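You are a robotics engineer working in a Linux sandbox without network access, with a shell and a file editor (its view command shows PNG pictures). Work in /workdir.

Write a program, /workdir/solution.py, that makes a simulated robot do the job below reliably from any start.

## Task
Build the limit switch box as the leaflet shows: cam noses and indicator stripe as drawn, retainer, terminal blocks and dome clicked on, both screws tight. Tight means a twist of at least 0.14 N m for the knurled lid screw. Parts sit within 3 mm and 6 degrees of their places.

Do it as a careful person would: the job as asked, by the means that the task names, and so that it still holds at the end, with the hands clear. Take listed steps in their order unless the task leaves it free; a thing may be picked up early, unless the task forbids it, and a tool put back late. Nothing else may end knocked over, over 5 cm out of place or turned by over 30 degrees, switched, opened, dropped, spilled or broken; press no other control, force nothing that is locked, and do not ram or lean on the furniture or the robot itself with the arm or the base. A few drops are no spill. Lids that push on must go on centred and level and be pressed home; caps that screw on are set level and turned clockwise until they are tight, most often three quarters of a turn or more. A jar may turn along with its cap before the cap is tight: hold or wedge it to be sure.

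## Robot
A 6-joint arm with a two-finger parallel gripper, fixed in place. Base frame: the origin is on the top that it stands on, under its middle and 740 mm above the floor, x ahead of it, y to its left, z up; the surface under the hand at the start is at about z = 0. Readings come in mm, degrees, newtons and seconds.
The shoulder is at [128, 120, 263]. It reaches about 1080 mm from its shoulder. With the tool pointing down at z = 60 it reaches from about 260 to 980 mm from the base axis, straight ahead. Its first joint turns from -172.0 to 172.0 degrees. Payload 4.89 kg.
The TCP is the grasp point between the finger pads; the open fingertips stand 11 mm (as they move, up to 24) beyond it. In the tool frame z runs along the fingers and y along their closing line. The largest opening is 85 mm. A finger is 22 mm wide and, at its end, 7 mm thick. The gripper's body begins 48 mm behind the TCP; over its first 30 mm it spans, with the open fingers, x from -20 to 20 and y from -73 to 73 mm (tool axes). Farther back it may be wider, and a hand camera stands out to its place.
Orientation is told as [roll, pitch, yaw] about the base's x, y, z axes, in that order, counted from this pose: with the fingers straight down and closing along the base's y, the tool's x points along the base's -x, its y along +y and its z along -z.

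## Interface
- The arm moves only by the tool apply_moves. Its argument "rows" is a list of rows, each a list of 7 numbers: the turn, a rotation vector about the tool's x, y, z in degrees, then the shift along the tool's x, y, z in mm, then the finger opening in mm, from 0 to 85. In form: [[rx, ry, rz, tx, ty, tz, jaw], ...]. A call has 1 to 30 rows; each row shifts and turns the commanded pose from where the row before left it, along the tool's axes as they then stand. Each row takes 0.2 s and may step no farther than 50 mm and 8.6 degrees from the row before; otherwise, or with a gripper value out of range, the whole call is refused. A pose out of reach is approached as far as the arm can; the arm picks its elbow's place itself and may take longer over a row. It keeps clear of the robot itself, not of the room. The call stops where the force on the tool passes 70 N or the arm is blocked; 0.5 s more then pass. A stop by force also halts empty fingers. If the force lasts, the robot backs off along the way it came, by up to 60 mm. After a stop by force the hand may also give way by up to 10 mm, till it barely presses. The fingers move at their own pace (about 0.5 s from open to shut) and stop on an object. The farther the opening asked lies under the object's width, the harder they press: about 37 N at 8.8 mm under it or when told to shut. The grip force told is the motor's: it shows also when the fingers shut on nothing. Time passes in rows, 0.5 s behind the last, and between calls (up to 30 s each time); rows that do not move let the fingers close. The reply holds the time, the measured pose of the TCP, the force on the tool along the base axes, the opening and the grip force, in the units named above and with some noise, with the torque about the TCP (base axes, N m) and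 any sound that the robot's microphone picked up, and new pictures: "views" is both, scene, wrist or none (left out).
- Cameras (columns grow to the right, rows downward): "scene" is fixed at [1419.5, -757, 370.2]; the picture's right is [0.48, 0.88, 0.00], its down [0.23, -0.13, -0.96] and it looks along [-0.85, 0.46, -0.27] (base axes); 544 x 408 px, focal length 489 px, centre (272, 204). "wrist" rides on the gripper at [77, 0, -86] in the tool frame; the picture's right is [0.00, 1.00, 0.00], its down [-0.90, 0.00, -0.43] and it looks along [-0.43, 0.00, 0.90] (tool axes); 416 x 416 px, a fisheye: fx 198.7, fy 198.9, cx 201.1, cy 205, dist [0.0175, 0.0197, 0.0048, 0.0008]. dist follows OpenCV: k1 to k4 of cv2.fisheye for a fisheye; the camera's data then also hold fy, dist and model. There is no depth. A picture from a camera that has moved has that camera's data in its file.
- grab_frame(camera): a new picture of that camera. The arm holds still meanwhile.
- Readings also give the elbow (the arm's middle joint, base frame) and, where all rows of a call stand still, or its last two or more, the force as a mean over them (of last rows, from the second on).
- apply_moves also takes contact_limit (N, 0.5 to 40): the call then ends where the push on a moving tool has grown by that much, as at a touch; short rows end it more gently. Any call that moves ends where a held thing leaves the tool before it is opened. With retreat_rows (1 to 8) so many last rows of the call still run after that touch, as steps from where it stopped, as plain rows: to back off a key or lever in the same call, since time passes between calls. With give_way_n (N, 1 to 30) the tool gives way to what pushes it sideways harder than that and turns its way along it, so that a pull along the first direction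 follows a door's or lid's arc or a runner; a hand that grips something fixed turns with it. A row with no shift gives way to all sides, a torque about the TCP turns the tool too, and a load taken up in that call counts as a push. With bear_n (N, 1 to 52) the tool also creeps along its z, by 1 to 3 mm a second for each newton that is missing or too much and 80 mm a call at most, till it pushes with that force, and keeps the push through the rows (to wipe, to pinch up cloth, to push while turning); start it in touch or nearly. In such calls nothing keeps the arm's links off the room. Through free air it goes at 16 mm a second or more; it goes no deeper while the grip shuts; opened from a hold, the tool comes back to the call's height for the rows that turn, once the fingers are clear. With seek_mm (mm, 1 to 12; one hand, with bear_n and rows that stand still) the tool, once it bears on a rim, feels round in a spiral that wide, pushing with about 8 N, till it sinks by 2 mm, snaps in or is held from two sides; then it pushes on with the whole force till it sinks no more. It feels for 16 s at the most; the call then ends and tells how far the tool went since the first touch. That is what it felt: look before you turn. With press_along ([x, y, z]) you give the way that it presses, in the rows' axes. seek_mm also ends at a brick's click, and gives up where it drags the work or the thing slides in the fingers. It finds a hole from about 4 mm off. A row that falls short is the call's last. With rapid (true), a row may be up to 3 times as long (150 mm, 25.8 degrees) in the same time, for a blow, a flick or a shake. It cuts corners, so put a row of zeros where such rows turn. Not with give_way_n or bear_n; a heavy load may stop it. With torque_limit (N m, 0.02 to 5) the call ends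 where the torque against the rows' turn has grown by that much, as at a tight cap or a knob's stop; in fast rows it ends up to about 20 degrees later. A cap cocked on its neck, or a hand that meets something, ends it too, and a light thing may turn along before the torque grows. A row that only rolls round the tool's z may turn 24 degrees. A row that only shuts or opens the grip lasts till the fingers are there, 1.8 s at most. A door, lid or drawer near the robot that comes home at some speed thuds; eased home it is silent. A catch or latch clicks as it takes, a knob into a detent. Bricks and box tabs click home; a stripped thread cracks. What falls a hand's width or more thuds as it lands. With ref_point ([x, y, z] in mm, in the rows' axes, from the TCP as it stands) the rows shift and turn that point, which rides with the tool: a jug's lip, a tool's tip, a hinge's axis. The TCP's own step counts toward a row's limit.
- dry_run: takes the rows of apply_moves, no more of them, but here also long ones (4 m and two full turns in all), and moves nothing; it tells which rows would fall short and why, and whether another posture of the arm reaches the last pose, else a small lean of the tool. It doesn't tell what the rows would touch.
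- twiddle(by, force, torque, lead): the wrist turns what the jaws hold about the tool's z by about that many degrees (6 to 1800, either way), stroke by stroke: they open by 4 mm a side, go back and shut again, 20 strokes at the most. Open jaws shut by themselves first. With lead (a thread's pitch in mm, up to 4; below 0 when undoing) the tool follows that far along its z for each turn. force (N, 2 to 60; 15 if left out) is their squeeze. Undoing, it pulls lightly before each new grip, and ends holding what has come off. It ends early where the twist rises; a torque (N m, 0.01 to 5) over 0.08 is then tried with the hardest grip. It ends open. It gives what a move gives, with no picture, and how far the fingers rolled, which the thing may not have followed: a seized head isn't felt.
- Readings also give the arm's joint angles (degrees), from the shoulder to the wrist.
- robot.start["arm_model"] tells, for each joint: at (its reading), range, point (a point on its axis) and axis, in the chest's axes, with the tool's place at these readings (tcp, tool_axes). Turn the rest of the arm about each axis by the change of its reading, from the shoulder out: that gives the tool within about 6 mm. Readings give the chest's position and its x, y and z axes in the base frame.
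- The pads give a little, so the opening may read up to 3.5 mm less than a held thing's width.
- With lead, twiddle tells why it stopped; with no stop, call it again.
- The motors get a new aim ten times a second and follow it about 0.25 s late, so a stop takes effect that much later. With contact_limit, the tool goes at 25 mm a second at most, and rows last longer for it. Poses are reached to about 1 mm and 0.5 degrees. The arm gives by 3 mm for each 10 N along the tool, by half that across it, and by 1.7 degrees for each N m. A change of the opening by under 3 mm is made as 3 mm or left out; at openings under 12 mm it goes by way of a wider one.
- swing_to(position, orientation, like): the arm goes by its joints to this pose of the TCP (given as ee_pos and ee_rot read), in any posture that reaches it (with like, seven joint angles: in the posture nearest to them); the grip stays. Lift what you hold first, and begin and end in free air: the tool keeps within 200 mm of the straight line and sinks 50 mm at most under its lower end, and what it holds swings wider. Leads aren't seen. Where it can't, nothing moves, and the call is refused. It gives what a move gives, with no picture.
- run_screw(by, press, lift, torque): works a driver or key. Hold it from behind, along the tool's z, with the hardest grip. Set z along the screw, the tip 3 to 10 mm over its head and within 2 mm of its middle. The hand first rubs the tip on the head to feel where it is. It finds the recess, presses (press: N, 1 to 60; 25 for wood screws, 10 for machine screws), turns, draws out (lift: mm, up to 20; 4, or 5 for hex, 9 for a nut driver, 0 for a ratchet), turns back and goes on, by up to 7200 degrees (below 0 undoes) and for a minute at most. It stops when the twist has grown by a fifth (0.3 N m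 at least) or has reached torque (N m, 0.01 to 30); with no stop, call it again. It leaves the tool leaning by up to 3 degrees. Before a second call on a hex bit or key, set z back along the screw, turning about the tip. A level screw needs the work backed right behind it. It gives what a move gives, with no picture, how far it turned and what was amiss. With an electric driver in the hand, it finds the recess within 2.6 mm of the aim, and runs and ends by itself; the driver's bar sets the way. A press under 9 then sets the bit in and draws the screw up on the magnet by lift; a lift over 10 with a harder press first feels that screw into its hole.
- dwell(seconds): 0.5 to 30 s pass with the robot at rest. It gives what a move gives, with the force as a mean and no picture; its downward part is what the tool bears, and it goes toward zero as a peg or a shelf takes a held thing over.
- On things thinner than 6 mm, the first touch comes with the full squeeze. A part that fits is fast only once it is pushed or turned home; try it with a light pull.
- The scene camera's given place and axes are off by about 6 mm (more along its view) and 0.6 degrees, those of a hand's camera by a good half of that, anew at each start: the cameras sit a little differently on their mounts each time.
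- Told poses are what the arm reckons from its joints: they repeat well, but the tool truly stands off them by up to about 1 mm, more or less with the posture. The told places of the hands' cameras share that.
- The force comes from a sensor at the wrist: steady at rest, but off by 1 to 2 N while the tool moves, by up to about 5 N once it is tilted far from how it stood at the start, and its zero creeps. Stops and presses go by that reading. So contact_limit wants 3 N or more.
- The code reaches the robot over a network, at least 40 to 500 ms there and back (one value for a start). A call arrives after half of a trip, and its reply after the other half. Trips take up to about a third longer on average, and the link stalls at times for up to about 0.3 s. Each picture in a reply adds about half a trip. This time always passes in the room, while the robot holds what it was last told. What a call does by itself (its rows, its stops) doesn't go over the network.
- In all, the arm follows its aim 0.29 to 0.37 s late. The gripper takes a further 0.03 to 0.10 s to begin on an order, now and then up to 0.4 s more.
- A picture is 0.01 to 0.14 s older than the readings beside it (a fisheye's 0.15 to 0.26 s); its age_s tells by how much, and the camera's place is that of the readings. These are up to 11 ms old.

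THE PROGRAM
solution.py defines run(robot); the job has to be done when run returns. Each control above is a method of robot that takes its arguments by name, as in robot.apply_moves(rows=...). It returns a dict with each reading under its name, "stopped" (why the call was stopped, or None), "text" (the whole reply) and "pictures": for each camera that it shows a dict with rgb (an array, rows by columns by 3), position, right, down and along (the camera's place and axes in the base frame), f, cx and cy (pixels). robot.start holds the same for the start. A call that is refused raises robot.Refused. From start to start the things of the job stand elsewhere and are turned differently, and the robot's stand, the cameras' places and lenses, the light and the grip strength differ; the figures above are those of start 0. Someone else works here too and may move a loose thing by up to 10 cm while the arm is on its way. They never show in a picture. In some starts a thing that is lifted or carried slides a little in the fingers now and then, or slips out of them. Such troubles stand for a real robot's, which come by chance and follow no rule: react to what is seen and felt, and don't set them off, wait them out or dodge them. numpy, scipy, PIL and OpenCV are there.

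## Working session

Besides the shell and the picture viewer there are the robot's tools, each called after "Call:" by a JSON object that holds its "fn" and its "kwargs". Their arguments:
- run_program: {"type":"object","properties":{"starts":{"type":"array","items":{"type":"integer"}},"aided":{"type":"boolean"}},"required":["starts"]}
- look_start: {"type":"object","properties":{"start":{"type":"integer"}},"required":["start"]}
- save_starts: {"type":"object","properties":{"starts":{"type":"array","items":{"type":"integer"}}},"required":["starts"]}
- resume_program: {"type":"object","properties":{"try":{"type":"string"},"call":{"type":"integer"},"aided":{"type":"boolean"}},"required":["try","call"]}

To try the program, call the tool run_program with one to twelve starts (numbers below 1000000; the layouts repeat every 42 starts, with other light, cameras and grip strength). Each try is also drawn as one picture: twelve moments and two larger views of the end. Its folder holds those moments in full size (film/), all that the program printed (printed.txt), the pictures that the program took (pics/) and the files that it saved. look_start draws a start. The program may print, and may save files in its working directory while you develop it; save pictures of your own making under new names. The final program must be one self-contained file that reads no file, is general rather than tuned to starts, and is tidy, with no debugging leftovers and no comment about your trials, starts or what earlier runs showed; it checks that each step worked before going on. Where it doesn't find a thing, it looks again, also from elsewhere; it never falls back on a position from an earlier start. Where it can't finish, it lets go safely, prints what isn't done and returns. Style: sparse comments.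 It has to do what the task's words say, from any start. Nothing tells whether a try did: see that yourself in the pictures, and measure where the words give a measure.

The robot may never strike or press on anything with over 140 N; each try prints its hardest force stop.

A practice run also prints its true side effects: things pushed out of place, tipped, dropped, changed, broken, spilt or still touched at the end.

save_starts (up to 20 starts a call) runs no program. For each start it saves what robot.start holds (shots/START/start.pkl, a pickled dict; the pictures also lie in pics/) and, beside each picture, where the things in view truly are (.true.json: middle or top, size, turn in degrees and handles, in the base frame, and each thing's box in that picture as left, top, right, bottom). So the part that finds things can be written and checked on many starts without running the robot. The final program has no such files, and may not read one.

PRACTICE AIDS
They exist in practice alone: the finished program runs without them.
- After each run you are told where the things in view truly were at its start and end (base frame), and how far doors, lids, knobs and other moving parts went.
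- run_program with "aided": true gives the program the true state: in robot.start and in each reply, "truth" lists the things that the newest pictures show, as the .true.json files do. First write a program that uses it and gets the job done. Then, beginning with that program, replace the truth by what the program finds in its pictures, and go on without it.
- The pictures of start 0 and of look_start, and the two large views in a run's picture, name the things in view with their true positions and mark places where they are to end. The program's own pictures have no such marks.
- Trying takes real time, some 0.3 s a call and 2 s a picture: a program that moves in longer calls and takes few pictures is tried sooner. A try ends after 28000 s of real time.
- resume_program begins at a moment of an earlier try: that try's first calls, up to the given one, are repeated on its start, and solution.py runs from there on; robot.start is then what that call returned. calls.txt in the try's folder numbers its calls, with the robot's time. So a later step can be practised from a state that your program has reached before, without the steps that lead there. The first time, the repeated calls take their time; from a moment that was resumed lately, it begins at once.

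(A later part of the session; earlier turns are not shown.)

```bash
cd /workdir && cat src/70_builder.py src/60_handling.py
```

```text
# ---------------------------------------------------------------- building

class Builder(Handler):
    """Works through the leaflet."""

    def __init__(self, robot):
        arm = Arm(robot)
        super().__init__(arm, Bench(arm))
        self.done = self.slides = 0
        self.at_seat = False

    def explore(self):
        bench = self.bench
        views = bench.find_fixtures(bench.look_around())
        views = bench.survey(places_within(bench.box.pose, 1080, 680), views)
        bench.take_stock(views)
        bench.calibrate()
        bench.take_stock(views)
        bench.mark_places()

    def build(self):
        if self.bench.box is None:  #dev
            self.explore()
            checkpoint(self)  #dev
        for step in STEPS[self.done:]:
            self.fit(step)
            self.done += 1
            checkpoint(self)  #dev

    def fit(self, step):
        """Fits one part, mending what goes wrong on the way."""
        thing, presses, self.slides = None, 0, 0
        for _ in range(12):
            self.at_seat = thing is not None
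            try:
                if thing is None:
                    self.fetch(step)
                    self.insert(step)
                elif step.press_fit and presses < 2 and self.is_within(step, thing, step.press_fit + 1.5):
                    presses += 1
                    self.press_on(step)
                else:
                    presses = 0
                    self.take_back(step, thing)
                    self.insert(step)
            except Mishap as mishap:
                note('MISHAP', mishap)  #dev
                self.recover(step)
            if thing in self.bench.things:
                self.bench.things.remove(thing)
            thing = self.inspect(step) if self.at_seat and not self.load else None
            if thing and self.is_home(step, thing, presses):
                if step.kind is SCREW:
                    self.tighten(step, thing)
                thing.fixed = True
                self.bench.unsettled.clear()
                return
        raise Stuck(f"the {step.kind.name} could not be fitted")

    def recover(self, step):
        if self.load and step.kind is not SHAFT:
            self.at_seat = False
            with contextlib.suppress(Mishap):
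                self.put_aside(self.lean)

    def is_within(self, step, thing, height):
        """Whether the part stands straight on its seat, or no more than this over it."""
        offset = inv(self.bench.box.pose @ step.seat) @ thing.pose
        turned = abs(wrap(yaw_of(offset), step.kind.period)) if step.kind.period else 0
        return np.hypot(*offset[:2, 3]) < 2.2 and offset[2, 3] < height and tilt_of(offset) < 5 and turned < 5

    def is_home(self, step, thing, presses):
        if step.clicks:
            return self.arm.clicked and self.is_within(step, thing, 2.5)
        return self.is_within(step, thing, 1.2 if step.press_fit else 2.0) and (presses or not step.press_fit)

    def fetch(self, step):
        """Ends with the part in the fingers, held so that it can be fitted."""
        bench, kind = self.bench, step.kind

        def suits(pose):
            return kind not in (SCREW, SHAFT) or fitting_grasp(step, pose, bench.box.pose, bench.room())

        for _ in range(6):
            if self.load:
                return
            thing = bench.find(kind)
            room = bench.room(thing)
            note('found', kind.name, thing.pose[:3, 3], round(yaw_of(thing.pose)), round(tilt_of(thing.pose)), round(thing.score, 2))  #dev
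            sketch(thing.views[0], [(thing.shape, thing.pose)])  #dev
            fitting = fitting_grasp(step, thing.pose, bench.box.pose, room)
            grasp = fitting or staging_grasp(kind, thing.pose, room)
            if not grasp:
                raise OutOfReach(f"the {kind.name} can't be reached")
            note('fitting' if fitting else 'staging', round(grasp.cost), round(grasp.lean), round(grasp.end_lean), grasp.opening)  #dev
            square = self.take(thing, grasp)
            if fitting and square:
                self.measure_load()
                return self.lift(40)
            self.lift(30)
            self.put_aside(grasp.end_lean if square else grasp.lean, suits)
        raise Stuck(f"the {kind.name} can't be brought into a pose in which it can be taken")

    def take_back(self, step, thing):
        """Lifts off a part that has stuck on its way."""
        yaws = yaw_of(thing.pose) - yaw_of(step.seat) + np.array(step.hands)
        grasps = [upright_grasp(step.kind, thing.pose, yaw, step.tips) for yaw in yaws]
        grasp = min(grasps, key=lambda grasp: abs(posture(grasp.tool[None])[2][0]))
        grasp.opening = round(grasp.width + 7)
        self.take(thing, grasp)
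        self.measure_load()
        self.lift(max(10, step.entry + 10 - (inv(self.bench.box.pose @ step.seat) @ thing.pose)[2, 3]))

    def insert(self, step):
        arm, bench = self.arm, self.bench
        room = bench.room()
        seat = seat_for(step, bench.box.pose, self.held, room)
        if seat is None:
            raise Mishap("the hand has no room at the seat")
        self.travel(raised(seat @ inv(self.held), step.entry + 8), room)
        self.at_seat = True
        if self.has_slid() and self.slides < 3 and step.kind is not SHAFT:
            self.slides += 1
            raise Mishap(f"the {step.kind.name} has slid in the fingers")
        goal = bench.drift([(self.load.shape, arm.pose @ self.held)]) @ seat @ inv(self.held)
        arm.reach(raised(goal, step.entry + 3))
        arm.clicked = False
        if not self.feel_in(step, goal):
            self.lift(step.entry + 10 - (arm.pose[2, 3] - goal[2, 3]))
            self.held = self.held @ flat(yaw=90 * (step.kind is SHAFT))
            raise Mishap(f"the {step.kind.name} does not go in")
        self.press([18 if step.press_fit else 8], goal)
        self.let_go(self.width + 6, step.entry + 25)

    def bear(self, force, rows, **options):
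        """Pushes straight down with this force."""
        self.arm.send(rows, bear_n=force, press_along=(-self.arm.pose[2, :3]).tolist(), **options)
        self.arm.lose_aim()
        self.check_grip()

    def feel_in(self, step, goal):
        """Lowers the part until only its press fit is left, feeling for the way where it catches."""
        arm, tries, last = self.arm, 0, np.inf
        while tries < 4:
            gap = self.touch_down(placed(arm.aim, [*arm.aim[:2, 3], goal[2, 3] - 3])) - 3
            note('gap', round(gap, 1), arm.pose[:2, 3] - goal[:2, 3])  #dev
            if gap < step.press_fit + 1.5:
                return True
            tries, last = (tries if gap > last - 3 else 0) + 1, gap
            if tries % 2 or not step.kind.period:
                self.bear(10, [STILL] * 3, seek_mm=2 + tries)
            else:
                self.bear(8, [[0, 0, tries * turn / 2, 0, 0, 0] for turn in (1, 1, -1, -1, -1, -1, 1, 1) for _ in range(2)])
            self.bear(2, [STILL] * 4)
        return False

    def press(self, forces, goal):
        for force in forces:
            self.bear(force, [STILL] * 8)
            note('press', force, round(self.arm.pose[2, 3] - goal[2, 3], 1), self.arm.clicked)  #dev
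            if self.arm.clicked:
                break
        self.bear(2, [STILL] * 5)

    def press_on(self, step):
        """Presses a part home with the closed fingertips."""
        seat = self.bench.box.pose @ step.seat
        top = carry(seat, EZ * step.kind.shape.points[:, 2].max()) + EZ * finger_tip(0)
        tools = np.array([pointing_down(top, yaw_of(self.bench.box.pose) + hand) for hand in step.hands])
        tool = tools[np.abs(posture(tools)[2]).argmin()]
        self.arm.jaw = 0.0
        self.travel(raised(tool, step.press_fit + 8), self.bench.room())
        self.touch_down(raised(tool, -3))
        self.press((18, 30, 42, 52), tool)
        self.lift(40)

    def inspect(self, step):
        """The part as it stands on or over its seat; None if it isn't there."""
        bench, shape = self.bench, step.kind.shape
        seat = bench.box.pose @ step.seat
        thing = Thing(shape, seat, step.kind)
        bench.things.append(thing)
        views, screens = bench.look_closely(thing), bench.screens(thing)
        guesses = [raised(seat, height) for height in np.arange(-3, step.entry + 3, 1.5)]
        spread = np.array([1, 1, 1, 1, 1, 3 * bool(step.kind.period)])
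        thing.pose, thing.score = locate(shape, guesses, views, 5, screens, spread, keep=4)
        thing.views = views
        note('inspect', step.kind.name, round(thing.score, 2), (inv(seat) @ thing.pose)[:3, 3], turn_of(inv(seat) @ thing.pose))  #dev
        for view in views: sketch(view, [(shape, thing.pose, screens)])  #dev
        if thing.score > 0.3:
            return thing
        bench.things.remove(thing)
        bench.unsettled.append(seat[:3, 3])
        return None

    def tighten(self, step, thing):
        arm = self.arm
        pose = flat(*thing.pose[:3, 3])
        grasps = [upright_grasp(SCREW, pose, yaw, step.tips) for yaw in yaw_of(self.bench.box.pose) + np.arange(0, 360, 90)]
        grasp = min(grasps, key=lambda grasp: abs(posture(grasp.tool[None])[2][0]))
        arm.jaw = grasp.width + 10
        self.travel(raised(grasp.tool, 25), self.bench.room())
        self.touch_down(grasp.tool)
        for _ in range(3):
            arm.read(arm.robot.twiddle(by=1080, force=15, torque=0.2, lead=0.8))
            arm.lose_aim()
            self.bench.look()
        self.lift(40)
        self.bench.things.remove(thing)
        self.inspect(step).fixed = True


def run(robot):
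    builder = Builder(robot)
    restore(builder)  #dev
    try:
        builder.build()
    except Stuck as problem:
        print(f"Not finished: {problem}.")


# ---------------------------------------------------------------- taking and putting down

class Mishap(Exception):
    """A step went wrong in a way that a fresh attempt may mend."""


class Handler:
    """Takes things, watches them in the fingers and sets them down."""

    def __init__(self, arm, bench):
        self.arm, self.bench = arm, bench
        self.load = self.held = self.doubted = None
        self.width = self.lean = 0.0

    def travel(self, goal, room):
        points = hand_points(round(self.width if self.load else self.arm.jaw))
        if self.load:
            points = np.vstack([points, carry(self.held, self.load.shape.skin[::7])])
        path = room.route(self.arm.aim, goal, points)
        if path is None:
            raise OutOfReach("the arm finds no free way")
        arrived = self.arm.reach(*path)
        self.check_grip()
        if not arrived:
            raise Mishap("the arm was stopped on its way")

    def lift(self, height):
        self.arm.reach(raised(self.arm.aim, height), speed=120)
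        self.check_grip()

    def touch_down(self, goal, speed=20, limit=5):
        """Moves gently toward the goal; tells how far over it the hand has stopped."""
        self.arm.move(goal, speed=speed, contact_limit=limit)
        self.check_grip()
        return self.arm.pose[2, 3] - goal[2, 3]

    def check_grip(self):
        if self.load and self.arm.opening < self.width - 3:
            name, self.load = self.load.kind.name, None
            self.bench.unsettled.append(self.arm.pose[:3, 3])
            raise Mishap(f"the {name} has left the fingers")

    def confirm(self, thing):
        """From over the part: the motion that takes its known pose to where it truly lies."""
        view, screens = self.bench.look(), self.bench.screens(thing)
        seen, score = locate(thing.shape, [thing.pose], [view], 5, screens)
        note('pre', round(score, 2), round(thing.score, 2), seen[:3, 3] - thing.pose[:3, 3])  #dev
        if score > 0.5 * thing.score and apart(seen, thing.pose)[0] < 2.5:
            seen = refine(thing.shape, thing.pose, [view, *thing.views], NEAR_TABLE, screens)
            turns = thing.kind.period or tilt_of(seen) > 10
            return seen @ inv(thing.pose) if turns else frame(seen[:3, 3] - thing.pose[:3, 3])
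        if self.doubted is not None and apart(self.doubted, thing.pose)[0] < 1.5:
            return np.eye(4)
        self.doubted = thing.pose
        sketch(view, [(thing.shape, thing.pose)])  #dev
        raise Mishap(f"the {thing.kind.name} is not where it was")

    def take(self, thing, grasp):
        """Closes the fingers on a part; tells whether it sits squarely between them."""
        arm, bench = self.arm, self.bench
        arm.jaw = float(grasp.opening)
        self.travel(raised(grasp.tool, 40), bench.room())
        shift = self.confirm(thing)
        tool = shift @ grasp.tool
        tool[2, 3] = grasp.tool[2, 3] + np.clip(tool[2, 3] - grasp.tool[2, 3], -0.5, 1)
        arm.reach(raised(tool, 28))
        if not arm.move(tool, speed=25, contact_limit=6, settle=2) and arm.pose[2, 3] > tool[2, 3] + 1.5:
            self.lift(40)
            bench.unsettled.append(thing.middle)
            raise Mishap(f"the fingers met something beside the {thing.kind.name}")
        arm.grip(grasp.width - thing.kind.squeeze)
        note('closed', round(grasp.width, 1), arm.opening, arm.reply['grasp_force'])  #dev
        if not max(2, grasp.width - 5) < arm.opening < grasp.opening - 2:
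            self.let_go(grasp.opening, 40)
            raise Mishap(f"the fingers did not close on the {thing.kind.name}")
        self.load, self.width, self.lean = thing, arm.opening, grasp.lean
        self.held = inv(arm.pose) @ shift @ grasp.part
        self.held[1, 3] = grasp.held[1, 3]
        bench.things.remove(thing)
        return arm.opening < grasp.width + 2

    def measure_load(self):
        """Just after closing, the part's height is known, so one picture tells its place in the fingers."""
        view, shape = self.bench.look(), self.load.shape
        axes = view.tool @ spin(EY, self.lean)
        spread = np.array([0.6, 0.3, 0.1, 0.1, 0.1, 2])
        pose = refine(shape, view.tool @ self.held, [view], spread, self.bench.screens(self.load), axes=axes[:3, :3])
        change = inv(view.tool) @ pose  #dev
        note('held', round(match_score(shape, pose, [view]), 2), change[:3, 3] - self.held[:3, 3], turn_of(change @ inv(self.held)))  #dev
        sketch(view, [(shape, pose)])  #dev
        self.held = inv(view.tool) @ pose

    def has_slid(self):
        """Whether the part shows plainly better at another place in the fingers."""
        view, shape = self.bench.look(), self.load.shape
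        axes, expected = view.tool[:3, :3], view.tool @ self.held
        pivot = carry(expected, self.load.kind.core.mean(0))
        angles = range(-24, 25, 3) if self.load.kind in (SCREW, LID) else (0,)
        guesses = [nudged(expected, np.r_[0, 0, 0, axes[:, 1] * angle], pivot) for angle in angles]
        guesses = scan(shape, guesses, [view], np.arange(-10, 10.1, 0.7)[:, None] * axes[:, 0])
        firm = refine(shape, expected, [view], np.array([0.15, 0.3, 0.05, 0.1, 0.1, 1]), reaches=(2, 1.5), axes=axes)
        loose = [refine(shape, pose, [view], np.array([1, 0.3, 0.1, 0.1, 1, 2]), axes=axes) for pose in guesses]
        score, *scores = (match_score(shape, pose, [view]) for pose in (firm, *loose))
        best = loose[np.argmax(scores)]
        for tag, pose, value in (('firm', firm, score), ('loose', best, max(scores))):  #dev
            change = inv(view.tool) @ pose  #dev
            note(tag, round(value, 2), change[:3, 3] - self.held[:3, 3], turn_of(change @ inv(self.held)))  #dev
        sketch(view, [(shape, firm)], [(shape, best)])  #dev
        moved = np.linalg.norm(carry(best, shape.points) - carry(expected, shape.points), axis=1).max()
        if moved > 1.5 and max(scores) > score + 0.1:
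            self.held = inv(view.tool) @ best
            return True
        self.held = inv(view.tool) @ firm
        return False

    def let_go(self, opening, height):
        self.load = None
        self.arm.grip(opening)
        self.lift(height)

    def set_down(self, tool):
        """Stands the part on the table with the hand at this pose."""
        thing = self.load
        self.travel(raised(tool, 32), self.bench.room())
        if self.touch_down(raised(tool, -3), 25, 4) > 12:
            self.lift(35)
            self.bench.unsettled.append(tool[:3, 3])
            raise Mishap("something lies where a part was to be put down")
        thing.pose, thing.score, thing.views = self.arm.pose @ self.held, 0.0, ()
        self.bench.things.append(thing)
        self.let_go(self.width + 10, 45)

    def put_aside(self, lean, suits=lambda pose: True):
        """Sets the part down at a free place, if possible in a pose that suits what comes next."""
        kind, bench = self.load.kind, self.bench
        spots = free_spots(kind, self.arm.aim, self.held, lean, round(self.width) + 10, bench.room(), bench.places)
        tools = list(itertools.islice(spots, 60))
        for tool in itertools.chain((tool for tool in tools if suits(tool @ self.held)), tools):
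            with contextlib.suppress(OutOfReach):
                return self.set_down(tool)
        raise Stuck(f"there is no free place for the {kind.name}")
```

```bash
cd /workdir && cat src/10_geometry.py src/12_parts.py src/13_kinds.py src/15_hand.py
```

```text
"""Builds the limit switch box: finds every part with the hand camera, fits it and checks the result."""
import contextlib
import dataclasses
import functools
import itertools

import cv2
import numpy as np
from scipy.spatial.transform import Rotation

EX, EY, EZ = np.eye(3)


# ---------------------------------------------------------------- geometry

def unit(v):
    v = np.asarray(v, float)
    return v / np.maximum(np.linalg.norm(v, axis=-1, keepdims=True), 1e-9)


def wrap(angle, period=360.0):
    return (angle + period / 2) % period - period / 2


def frame(position=(0, 0, 0), turn=(0, 0, 0)):
    """A 4x4 pose from a position and a rotation vector in degrees."""
    pose = np.eye(4)
    pose[:3, :3] = Rotation.from_rotvec(np.array(turn, float), degrees=True).as_matrix()
    pose[:3, 3] = position
    return pose


def flat(x=0.0, y=0.0, z=0.0, yaw=0.0):
    return frame((x, y, z), (0, 0, yaw))


def spin(axis, angle):
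    return frame(turn=np.asarray(axis) * angle)


def inv(pose):
    out = np.eye(4)
    out[:3, :3] = pose[:3, :3].T
    out[:3, 3] = -pose[:3, :3].T @ pose[:3, 3]
    return out


def carry(pose, points):
    return np.asarray(points, float) @ pose[:3, :3].T + pose[:3, 3]


def turn_of(pose):
    return Rotation.from_matrix(pose[:3, :3]).as_rotvec(degrees=True)


def yaw_of(pose):
    return np.degrees(np.arctan2(pose[1, 0] - pose[0, 1], pose[0, 0] + pose[1, 1]))


def tilt_of(pose):
    return np.degrees(np.arccos(np.clip(pose[2, 2], -1, 1)))


def apart(a, b):
    """Distance and angle between two poses."""
    return np.linalg.norm(a[:3, 3] - b[:3, 3]), np.linalg.norm(turn_of(inv(a) @ b))


def placed(pose, position):
    out = pose.copy()
    out[:3, 3] = position
    return out


def raised(pose, height):
    return flat(z=height) @ pose


def circle(radius, x=0.0, y=0.0, n=32):
    a = np.arange(n) * 2 * np.pi / n
    return np.c_[x + radius * np.cos(a), y + radius * np.sin(a)]


def hull(*outlines):
    points = np.vstack(outlines).astype(np.float32)
    return cv2.convexHull(points)[:, 0].astype(float)


def rect(length, width, corner=0.0, x=0.0, y=0.0):
    signs = np.array([[1, 1], [-1, 1], [-1, -1], [1, -1]])
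    centres = signs * [length / 2 - corner, width / 2 - corner] + [x, y]
    return hull(*(circle(corner, *c, n=16) for c in centres)) if corner else centres


class Shape:
    """A rigid thing as convex prisms, with sample points on the edges that a camera can see."""

    def __init__(self, spacing=1.5):
        self.spacing = spacing
        self.solids, self.corners, self.rows = [], [], []
        self._skin = None

    def _add(self, point, along, face_a, face_b, smooth, weight, pose):
        rotate = pose[:3, :3].T
        n = len(point)
        self.rows.append(np.c_[carry(pose, point), along @ rotate, face_a @ rotate, face_b @ rotate,
                               np.broadcast_to(smooth, n), np.full(n, weight)])

    def ring(self, outline, z, facing=1, hole=False, weight=1.0, pose=np.eye(4)):
        """The rim of a face at this height; a hole or a marking shows only from the face's side."""
        sides = np.roll(outline, -1, 0) - outline
        run = np.r_[0, np.cumsum(np.linalg.norm(sides, axis=1))]
        n = max(12, 4 * round(run[-1] / self.spacing / 4))
        at = (np.arange(n) + 0.5) * run[-1] / n
        i = np.searchsorted(run, at) - 1
        along = np.c_[unit(sides)[i], np.zeros(n)]
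        point = np.c_[outline[i], np.full(n, z)] + along * (at - run[i])[:, None]
        cap = np.tile(EZ * facing, (n, 1))
        self._add(point, along, cap, cap if hole else np.cross(along, EZ), 0, weight, pose)
        return self

    def prism(self, outline, low, high, weight=1.0, rims=(1, 1), pose=np.eye(4)):
        sides = unit(np.roll(outline, -1, 0) - outline)
        outward = np.c_[sides[:, 1], -sides[:, 0], np.zeros(len(sides))]
        normals = np.r_[outward, [EZ, -EZ]] @ pose[:3, :3].T
        offsets = np.r_[(outward[:, :2] * outline).sum(1), high, -low] + normals @ pose[:3, 3]
        self.solids.append((normals, offsets))
        self.corners.append(carry(pose, [(*p, z) for z in (low, high) for p in outline]))
        if weight:
            for z, facing, share in zip((low, high), (-1, 1), rims):
                if share:
                    self.ring(outline, z, facing, weight=weight * share, pose=pose)
            n = max(1, round((high - low) / self.spacing) - 1)
            before = np.roll(outward, 1, 0)
            for z in np.linspace(low, high, n + 2)[1:-1]:
                self._add(np.c_[outline, np.full(len(outline), z)], np.tile(EZ, (len(outline), 1)),
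                          before, outward, (before * outward).sum(1) > 0.7, weight, pose)
        return self

    def edges(self, pose, eye, screens=()):
        """Visible edge samples in the shape's frame: points, directions, weights, and which are outline."""
        if len(self.rows) > 1:
            self.rows = [np.vstack(self.rows)]
        rows = self.rows[0]
        local_eye = carry(inv(pose), eye)
        sight = local_eye - rows[:, :3]
        a, b = (rows[:, 6:9] * sight).sum(1) > 0, (rows[:, 9:12] * sight).sum(1) > 0
        keep = np.where(rows[:, 12] > 0, a != b, a | b)
        rows, outline = rows[keep], (a != b)[keep]
        start = rows[:, :3] + 0.15 * (rows[:, 6:9] + rows[:, 9:12])
        clear = ~self.hides(start, local_eye)
        for other, where in screens:
            clear &= ~other.hides(carry(inv(where) @ pose, start), carry(inv(where), eye))
        rows = rows[clear]
        return rows[:, :3], rows[:, 3:6], rows[:, 13], outline[clear]

    def hides(self, points, eye):
        hidden = np.zeros(len(points), bool)
        for normals, offsets in self.solids:
            start = points @ normals.T - offsets
            slope = normals @ eye - offsets - start
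            at = -start / np.where(np.abs(slope) < 1e-9, 1e-9, slope)
            enter = np.where(slope < 0, at, 0).max(1, initial=0)
            hidden |= enter < np.where(slope >= 0, at, 1).min(1, initial=1)
        return hidden

    def gap(self, points):
        """Roughly how far each point stands outside the shape."""
        return np.min([(points @ normals.T - offsets).max(1) for normals, offsets in self.solids], axis=0)

    @property
    def skin(self):
        """Points about 4 mm apart on the sides of the prisms."""
        if self._skin is None:
            walls = []
            for corners in self.corners:
                low, high = np.split(corners, 2)
                steps = np.linalg.norm(np.roll(low, -1, 0) - low, axis=1)
                if steps.max() > 4:
                    low = np.vstack([np.linspace(a, b, int(step / 4) + 1, endpoint=False)
                                     for a, b, step in zip(low, np.roll(low, -1, 0), steps)])
                rise = high[0] - low[0]
                walls += [low + rise * share for share in np.linspace(0, 1, int(np.linalg.norm(rise) / 4) + 2)]
            self._skin = np.vstack(walls)
        return self._skin

    @property
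    def points(self):
        return np.vstack(self.corners)

    @property
    def middle(self):
        points = self.points
        return (points.min(0) + points.max(0)) / 2


# ---------------------------------------------------------------- the kit
# Box frame: x runs from the switch posts to the terminal rail, the cable glands face -y.
# A part's frame has its origin under its middle, with z up as it is fitted.

def housing_shape():
    shape = Shape(2.0).ring(rect(130.2, 88.1, 10.3), 34.4, hole=True).ring(rect(117.7, 75.5, 4), 38.4, hole=True)
    for side in (1, -1):
        shape.prism(rect(120, 2.6, y=side * 39.4), 9, 38.1, 0).prism(rect(2.6, 78, x=side * 60.5), 9, 38.1, 0)
        shape.prism(rect(112, 3, y=side * 42.3), 9, 34.1, 0).prism(rect(3, 70, x=side * 63.3), 9, 34.1, 0)
        shape.prism(hull(circle(7.45, side * 72), rect(1, 14.9, x=side * 64)), 9, 34.1, 0)
        shape.ring(circle(7.45, side * 72), 34.1, hole=True, weight=0.7).ring(circle(3, side * 72), 34.1, hole=True)
        shape.prism(circle(2, -40, side * 11, 16), 35, 68, rims=(0, 1))
    shape.prism(rect(18, 34, 1, x=-40), 20, 35, rims=(0, 1))
    shape.prism(circle(11.7), 20, 28.3, rims=(0, 1)).ring(circle(8.35), 28.3, hole=True)
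    shape.prism(rect(27.5, 65.7, x=38), 23, 25, rims=(0, 1))
    for x, y in itertools.product((86, -86), (44, -44)):
        shape.prism(circle(8.5, x, y, 8), 9, 15, 0)
    return shape.prism(rect(122, 80), 9, 20, 0).prism(rect(90, 8, y=-46), 12, 30, 0)


FIXTURE_PLATE = Shape().prism(rect(196, 112, 3), 0, 9, 0)


def stand_shape(loaded):
    shape = Shape(2.0).prism(rect(150, 39.4, 4.5, x=50), 0, 28)
    if loaded:
        shape.prism(rect(10, 10), 28, 58, rims=(0, 1)).prism(circle(4.5), 58, 97, rims=(0, 1))
    return shape.ring(circle(3.1, 50), 28, hole=True).ring(circle(3.1, 100), 28, hole=True)


def bush_shape():
    shape = Shape(1.0).prism(circle(10.7), 11, 18).prism(circle(7.6), 0, 11, rims=(1, 0))
    return shape.ring(circle(5.2), 18, hole=True).ring(circle(5.2), 0, -1, hole=True)


def shaft_shape():
    shape = Shape(1.5).prism(rect(10, 10), 24, 54, rims=(0, 1)).prism(circle(4.5), 54, 81, rims=(0, 1))
    return shape.prism(rect(6, 6), 81, 93, rims=(0, 1)).prism(circle(4.5), 0, 24, rims=(0, 0))


def cam_shape():
    shape = Shape(1.0).prism(hull(circle(11.4), circle(4, 12.8, n=16)), 0, 9)
    return shape.ring(rect(10.4, 10.4), 9, hole=True).ring(rect(10.4, 10.4), 0, -1, hole=True)


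def spacer_shape():
    return Shape(1.0).prism(circle(10.5), 0, 9).ring(circle(7.6), 9, hole=True).ring(circle(7.6), 0, -1, hole=True)


def plate_shape(width, height, faces=(1, -1)):
    shape = Shape(1.0).prism(rect(width, 33.9, 2.2), 0, height)
    for side, facing in itertools.product((1, -1), faces):
        shape.ring(circle(2.2, 0, side * 11), height * (facing > 0), facing, hole=True)
    return shape


def switch_shape():
    shape = plate_shape(17.7, 10).prism(circle(2.5, 19, 6, 16), 2.5, 7.5)
    for y in (-9, 0, 9):
        shape.prism(rect(7, 1, x=-12.4, y=y), 3, 7, 0.3)
    return shape


def block_shape():
    shape = Shape(1.0).prism(rect(24, 15, 0.8), 0, 22).ring(rect(24.1, 15.1), 7)
    shape.ring(rect(6.4, 6.4), 0, -1, hole=True)
    for side in (1, -1):
        shape.ring(rect(6, 6), 12, hole=True, weight=1.5, pose=frame((0, 0, 13), (0, side * 90, 0)))
    return shape.ring(circle(2.5, 6), 22, hole=True).ring(circle(2.5, -6), 22, hole=True)


def lid_shape():
    shape = Shape(2.0).prism(rect(130.1, 88.1, 10.3), 0, 45).ring(circle(5), 59, hole=True)
    shape.prism(circle(22.3), 45, 49, 0.5, rims=(0, 1)).prism(circle(17.6), 49, 59, 0.5, rims=(0, 1))
    for side in (1, -1):
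        shape.prism(hull(circle(7.45, side * 72), rect(1, 14.9, x=side * 64)), 0, 45)
        shape.ring(circle(3.3, side * 72), 45, hole=True)
    return shape


def screw_shape():
    shape = Shape(1.0).prism(circle(8.6), 55, 67).prism(circle(2.5, n=16), 13, 55, rims=(0, 0))
    return shape.prism(circle(2.1, n=16), 0, 13, rims=(1, 0))


def drum_shape():
    return Shape(1.0).prism(circle(15), 0, 16).ring(rect(28, 5), 16, hole=True).ring(rect(6.5, 6.5), 0, -1, hole=True)


def dome_shape():
    return Shape(1.0).prism(circle(20.6), 0, 25).ring(circle(17.8), 25, hole=True, weight=0.3)


def retainer_shape():
    shape = Shape(1.0).prism(rect(14, 33.9, 1.5), 0, 11)
    return shape.ring(circle(2.2, 0, 11), 0, -1, hole=True).ring(circle(2.2, 0, -11), 0, -1, hole=True)


# The leaflet's origin is the middle of its lower edge; it faces -y.
BOARD = frame((0, 0, 2), (60, 0, 0))
BOARD_SIZE = np.array([420.0, 305.0])
LEAFLET = Shape(8.0).prism(rect(*BOARD_SIZE, y=152.5), -5, 0, pose=BOARD).prism(rect(420, 185, y=97.5), 0, 3)


def leaflet_bulk():
    """The leaflet in small pieces, so that heights and silhouettes follow it closely."""
    shape = Shape().prism(rect(330, 50, y=170), 0, 70, 0)
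    for x in np.linspace(-157.5, 157.5, 4):
        shape.prism(rect(105, 190, x=x, y=95), 0, 4, 0)
        for y in np.arange(12.7, 305, 25.4):
            shape.prism(rect(105, 25.4, x=x, y=y), -6, 0, 0, pose=BOARD)
    return shape


LEAFLET_BULK = leaflet_bulk()


UPRIGHT, UPSIDE_DOWN, ON_SIDE, ON_END = (0, 0, 0), (180, 0, 0), (90, 0, 0), (0, 90, 0)


@dataclasses.dataclass(eq=False)
class Kind:
    """A sort of part."""
    name: str
    shape: Shape
    period: float           # the turn about its axis that maps it onto itself; 0 if it is round
    held: tuple             # the heights between which the pads can hold it
    colour: tuple           # its tones less those of the table
    rests: tuple            # the turns in which it can lie
    pinched: str = ""       # the axes along which the fingers may close; none are named if its sides are round
    lowest: float = 1.5     # how far down the fingertips may go when it is upright
    squeeze: float = 85.0   # how far under its width the fingers are told to close

    @property
    def core(self):
        return np.linspace(*self.held, 12)[:, None] * EZ

    def mismatch(self, colour):
        spread = np.array([0.16, 0.05, 0.07]) + 0.13 * np.abs(self.colour)
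        return np.linalg.norm((colour - np.array(self.colour)) / spread)

    def resting(self, turn):
        """The poses, with the middle over the origin, in which it may lie with this turn."""
        pose = frame(turn=turn)
        pose[:3, 3] = -np.r_[carry(pose, self.shape.middle)[:2], carry(pose, self.shape.points)[:, 2].min()]
        period = self.period if abs(pose[2, 2]) > 0.99 else 360
        step = 6 if np.ptp(carry(pose, self.shape.points)[:, :2], axis=0).max() > 50 else 10
        return [flat(yaw=yaw) @ pose for yaw in np.arange(0, period or 1, step)]


STEEL = (0.15, -0.14, -0.25)
BUSH = Kind("bush", bush_shape(), 0, (11, 18), (-0.14, -0.29, -0.84), (UPRIGHT, UPSIDE_DOWN, (74, 0, 0)))
SHAFT = Kind("shaft", shaft_shape(), 180, (58, 81), STEEL, (ON_SIDE,), lowest=58)
RED_CAM = Kind("red cam", cam_shape(), 360, (0, 9), (-0.3, -0.85, -0.98), (UPRIGHT, ON_SIDE), "yz")
GREEN_CAM = Kind("green cam", cam_shape(), 360, (0, 9), (-0.34, 0.44, -0.04), (UPRIGHT, ON_SIDE), "yz")
SPACER = Kind("spacer", spacer_shape(), 0, (0, 9), (-0.71, -0.1, -0.16), (UPRIGHT, ON_SIDE))
SWITCH = Kind("microswitch", switch_shape(), 360, (0, 10), (-0.52, -0.18, -0.3),
              (UPRIGHT, UPSIDE_DOWN, ON_SIDE, (-90, 0, 0)), "yz")
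INSULATOR = Kind("insulator", plate_shape(18, 8), 180, (0, 8), (0.5, -0.18, -0.34), (UPRIGHT, ON_SIDE, ON_END), "xyz")
RETAINER = Kind("retainer", retainer_shape(), 180, (0, 11), (0.06, -0.56, -0.98),
                (UPRIGHT, UPSIDE_DOWN, ON_SIDE, ON_END), "xyz")
BLUE_BLOCK, YELLOW_BLOCK, GREY_BLOCK = (
    Kind(f"{name} terminal block", block_shape(), 180, (6, 20), colour, (ON_SIDE, UPRIGHT, ON_END, UPSIDE_DOWN), "xyz")
    for name, colour in (("blue", (-0.12, 0.14, 0.5)), ("yellow", (0.16, -0.23, -1.02)),
                         ("grey", (0.03, -0.14, -0.24))))
LID = Kind("lid", lid_shape(), 360, (50, 59), (0.45, -0.16, -0.3), (UPRIGHT,), lowest=50.5)
SCREW = Kind("lid screw", screw_shape(), 0, (55, 67), STEEL, ((83.3, 0, 0), (93, 0, 0), (74, 0, 0)), lowest=53)
DRUM = Kind("indicator drum", drum_shape(), 180, (0, 16), (0.07, -0.23, -1.04), (UPRIGHT, UPSIDE_DOWN, ON_SIDE))
DOME = Kind("dome", dome_shape(), 0, (6, 25), (0.33, -0.12, -0.24), (UPRIGHT, ON_SIDE), squeeze=5)
SMALL_KINDS = (BUSH, SHAFT, RED_CAM, GREEN_CAM, SPACER, SWITCH, INSULATOR, RETAINER, BLUE_BLOCK, YELLOW_BLOCK,
               GREY_BLOCK, SCREW, DRUM, DOME)
HOUSING, STAND, LOADED_STAND = housing_shape(), stand_shape(False), stand_shape(True)
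SHAFT_IN_STAND = flat(z=4)


@dataclasses.dataclass(eq=False)
class Step:
    """One part of the leaflet's plan; places are in the box frame."""
    kind: Kind
    seat: np.ndarray
    entry: float            # how far over its seat it first meets something
    tips: float             # the fingertips' height on the part
    hands: tuple = (0, 180)  # the yaws of the hand for which there is room at the seat
    press_fit: float = 0.0  # the last stretch, which takes force
    clicks: bool = False


ANY_HAND = tuple(range(0, 360, 30))
STEPS = [
    Step(BUSH, flat(z=18), 12, 11.5, press_fit=8),
    Step(SHAFT, flat(z=12), 25, 58, ANY_HAND),
    Step(RED_CAM, flat(z=36, yaw=180), 69, 1.5),
    Step(SPACER, flat(z=45), 60, 1.5),
    Step(GREEN_CAM, flat(z=54, yaw=-90), 51, 1.5, (90, 270)),
    Step(SWITCH, flat(-40, 0, 35), 33, 1.5),
    Step(INSULATOR, flat(-40, 0, 45), 23, 1.5),
    Step(SWITCH, flat(-40, 0, 53), 15, 1.5),
    Step(RETAINER, flat(-40, 0, 63), 5, 1.5, (0, 90, 180, 270), 3, True),
    Step(BLUE_BLOCK, flat(38, 0, 25), 5, 9, (0, 180), 3, True),
    Step(YELLOW_BLOCK, flat(38, -22, 25), 5, 14.5, (90, 270), 3, True),
    Step(GREY_BLOCK, flat(38, 22, 25), 5, 14.5, (90, 270), 3, True),
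    Step(LID, flat(z=34.5), 32, 50.5, ANY_HAND),
    Step(SCREW, flat(-72, 0, 34), 46, 57, ANY_HAND),
    Step(SCREW, flat(72, 0, 34), 46, 57, ANY_HAND),
    Step(DRUM, flat(z=94.5), 10, 3, ANY_HAND),
    Step(DOME, flat(z=83.5), 28, 10, ANY_HAND, 5, True),
]


# ---------------------------------------------------------------- the hand

DOWN = spin(EY, 180)
SIDEWAYS = np.array([[0, 0, 1, 0], [1, 0, 0, 0], [0, 1, 0, 0], [0, 0, 0, 1]], float)
CAMERA = frame((77, 0, -86), (0, -25.5, 0)) @ flat(yaw=90)
PAD_HALF_WIDTH, PAD_LENGTH = 11.0, 38.0


def finger_tip(opening):
    """How far the fingertips stand beyond the TCP."""
    return np.sqrt(57.15 ** 2 - (opening / 2 - 5.5) ** 2) - 32.7


def hand_shape(opening):
    return rounded_hand(round(opening * 2) / 2)


@functools.cache
def rounded_hand(opening):
    """Fingers, links and palm in the tool frame; outlines are in y and z."""
    y, tip = opening / 2, finger_tip(opening)
    knuckle = 66 + opening * 0.05
    pieces = [(11.0, [(y, tip), (y + 7, tip), (y + 7, tip - 38), (y, tip - 38)]),
              (8.0, [(y + 7, tip - 6), (y + 13.5, tip - 8), (y + 13.5, tip - 40), (y + 7, tip - 40)]),
              (14.0, [(y + 2, tip - 38), (y + 14, tip - 38), (y + 31, tip - 45), (knuckle, -72),
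                      (knuckle - 6, -88), (y + 2, tip - 50)]),
              (20.0, [(y + 1, tip - 38), (y + 13, tip - 38), (y + 13, tip - 50), (20, -85), (5, -85),
                      (y + 1, tip - 50)])]
    shape = Shape()
    for (half, outline), side in itertools.product(pieces, (1, -1)):
        shape.prism(hull(np.array(outline) * [side, 1]), -half, half, weight=0, pose=SIDEWAYS)
    palm = hull([(-25, -48), (25, -48), (43, -78), (-43, -78), (38, -100), (-38, -100)])
    return shape.prism(palm, -15, 15, weight=0, pose=SIDEWAYS)


@functools.cache
def hand_points(opening):
    """Points on the whole hand with its camera, sparser away from the fingertips."""
    body = Shape().prism(circle(44), -170, -78, 0).prism(rect(24, 42, x=-48), -112, -70, 0)
    body.prism(rect(66, 36, x=69), -150, -80, 0)
    points = np.vstack([hand_shape(opening).skin, body.skin])
    near = points[:, 2] > -15
    _, sparse = np.unique(np.round(points[~near] / 9), axis=0, return_index=True)
    return np.vstack([points[near], points[~near][sparse], hand_shape(opening).points, body.points])
```

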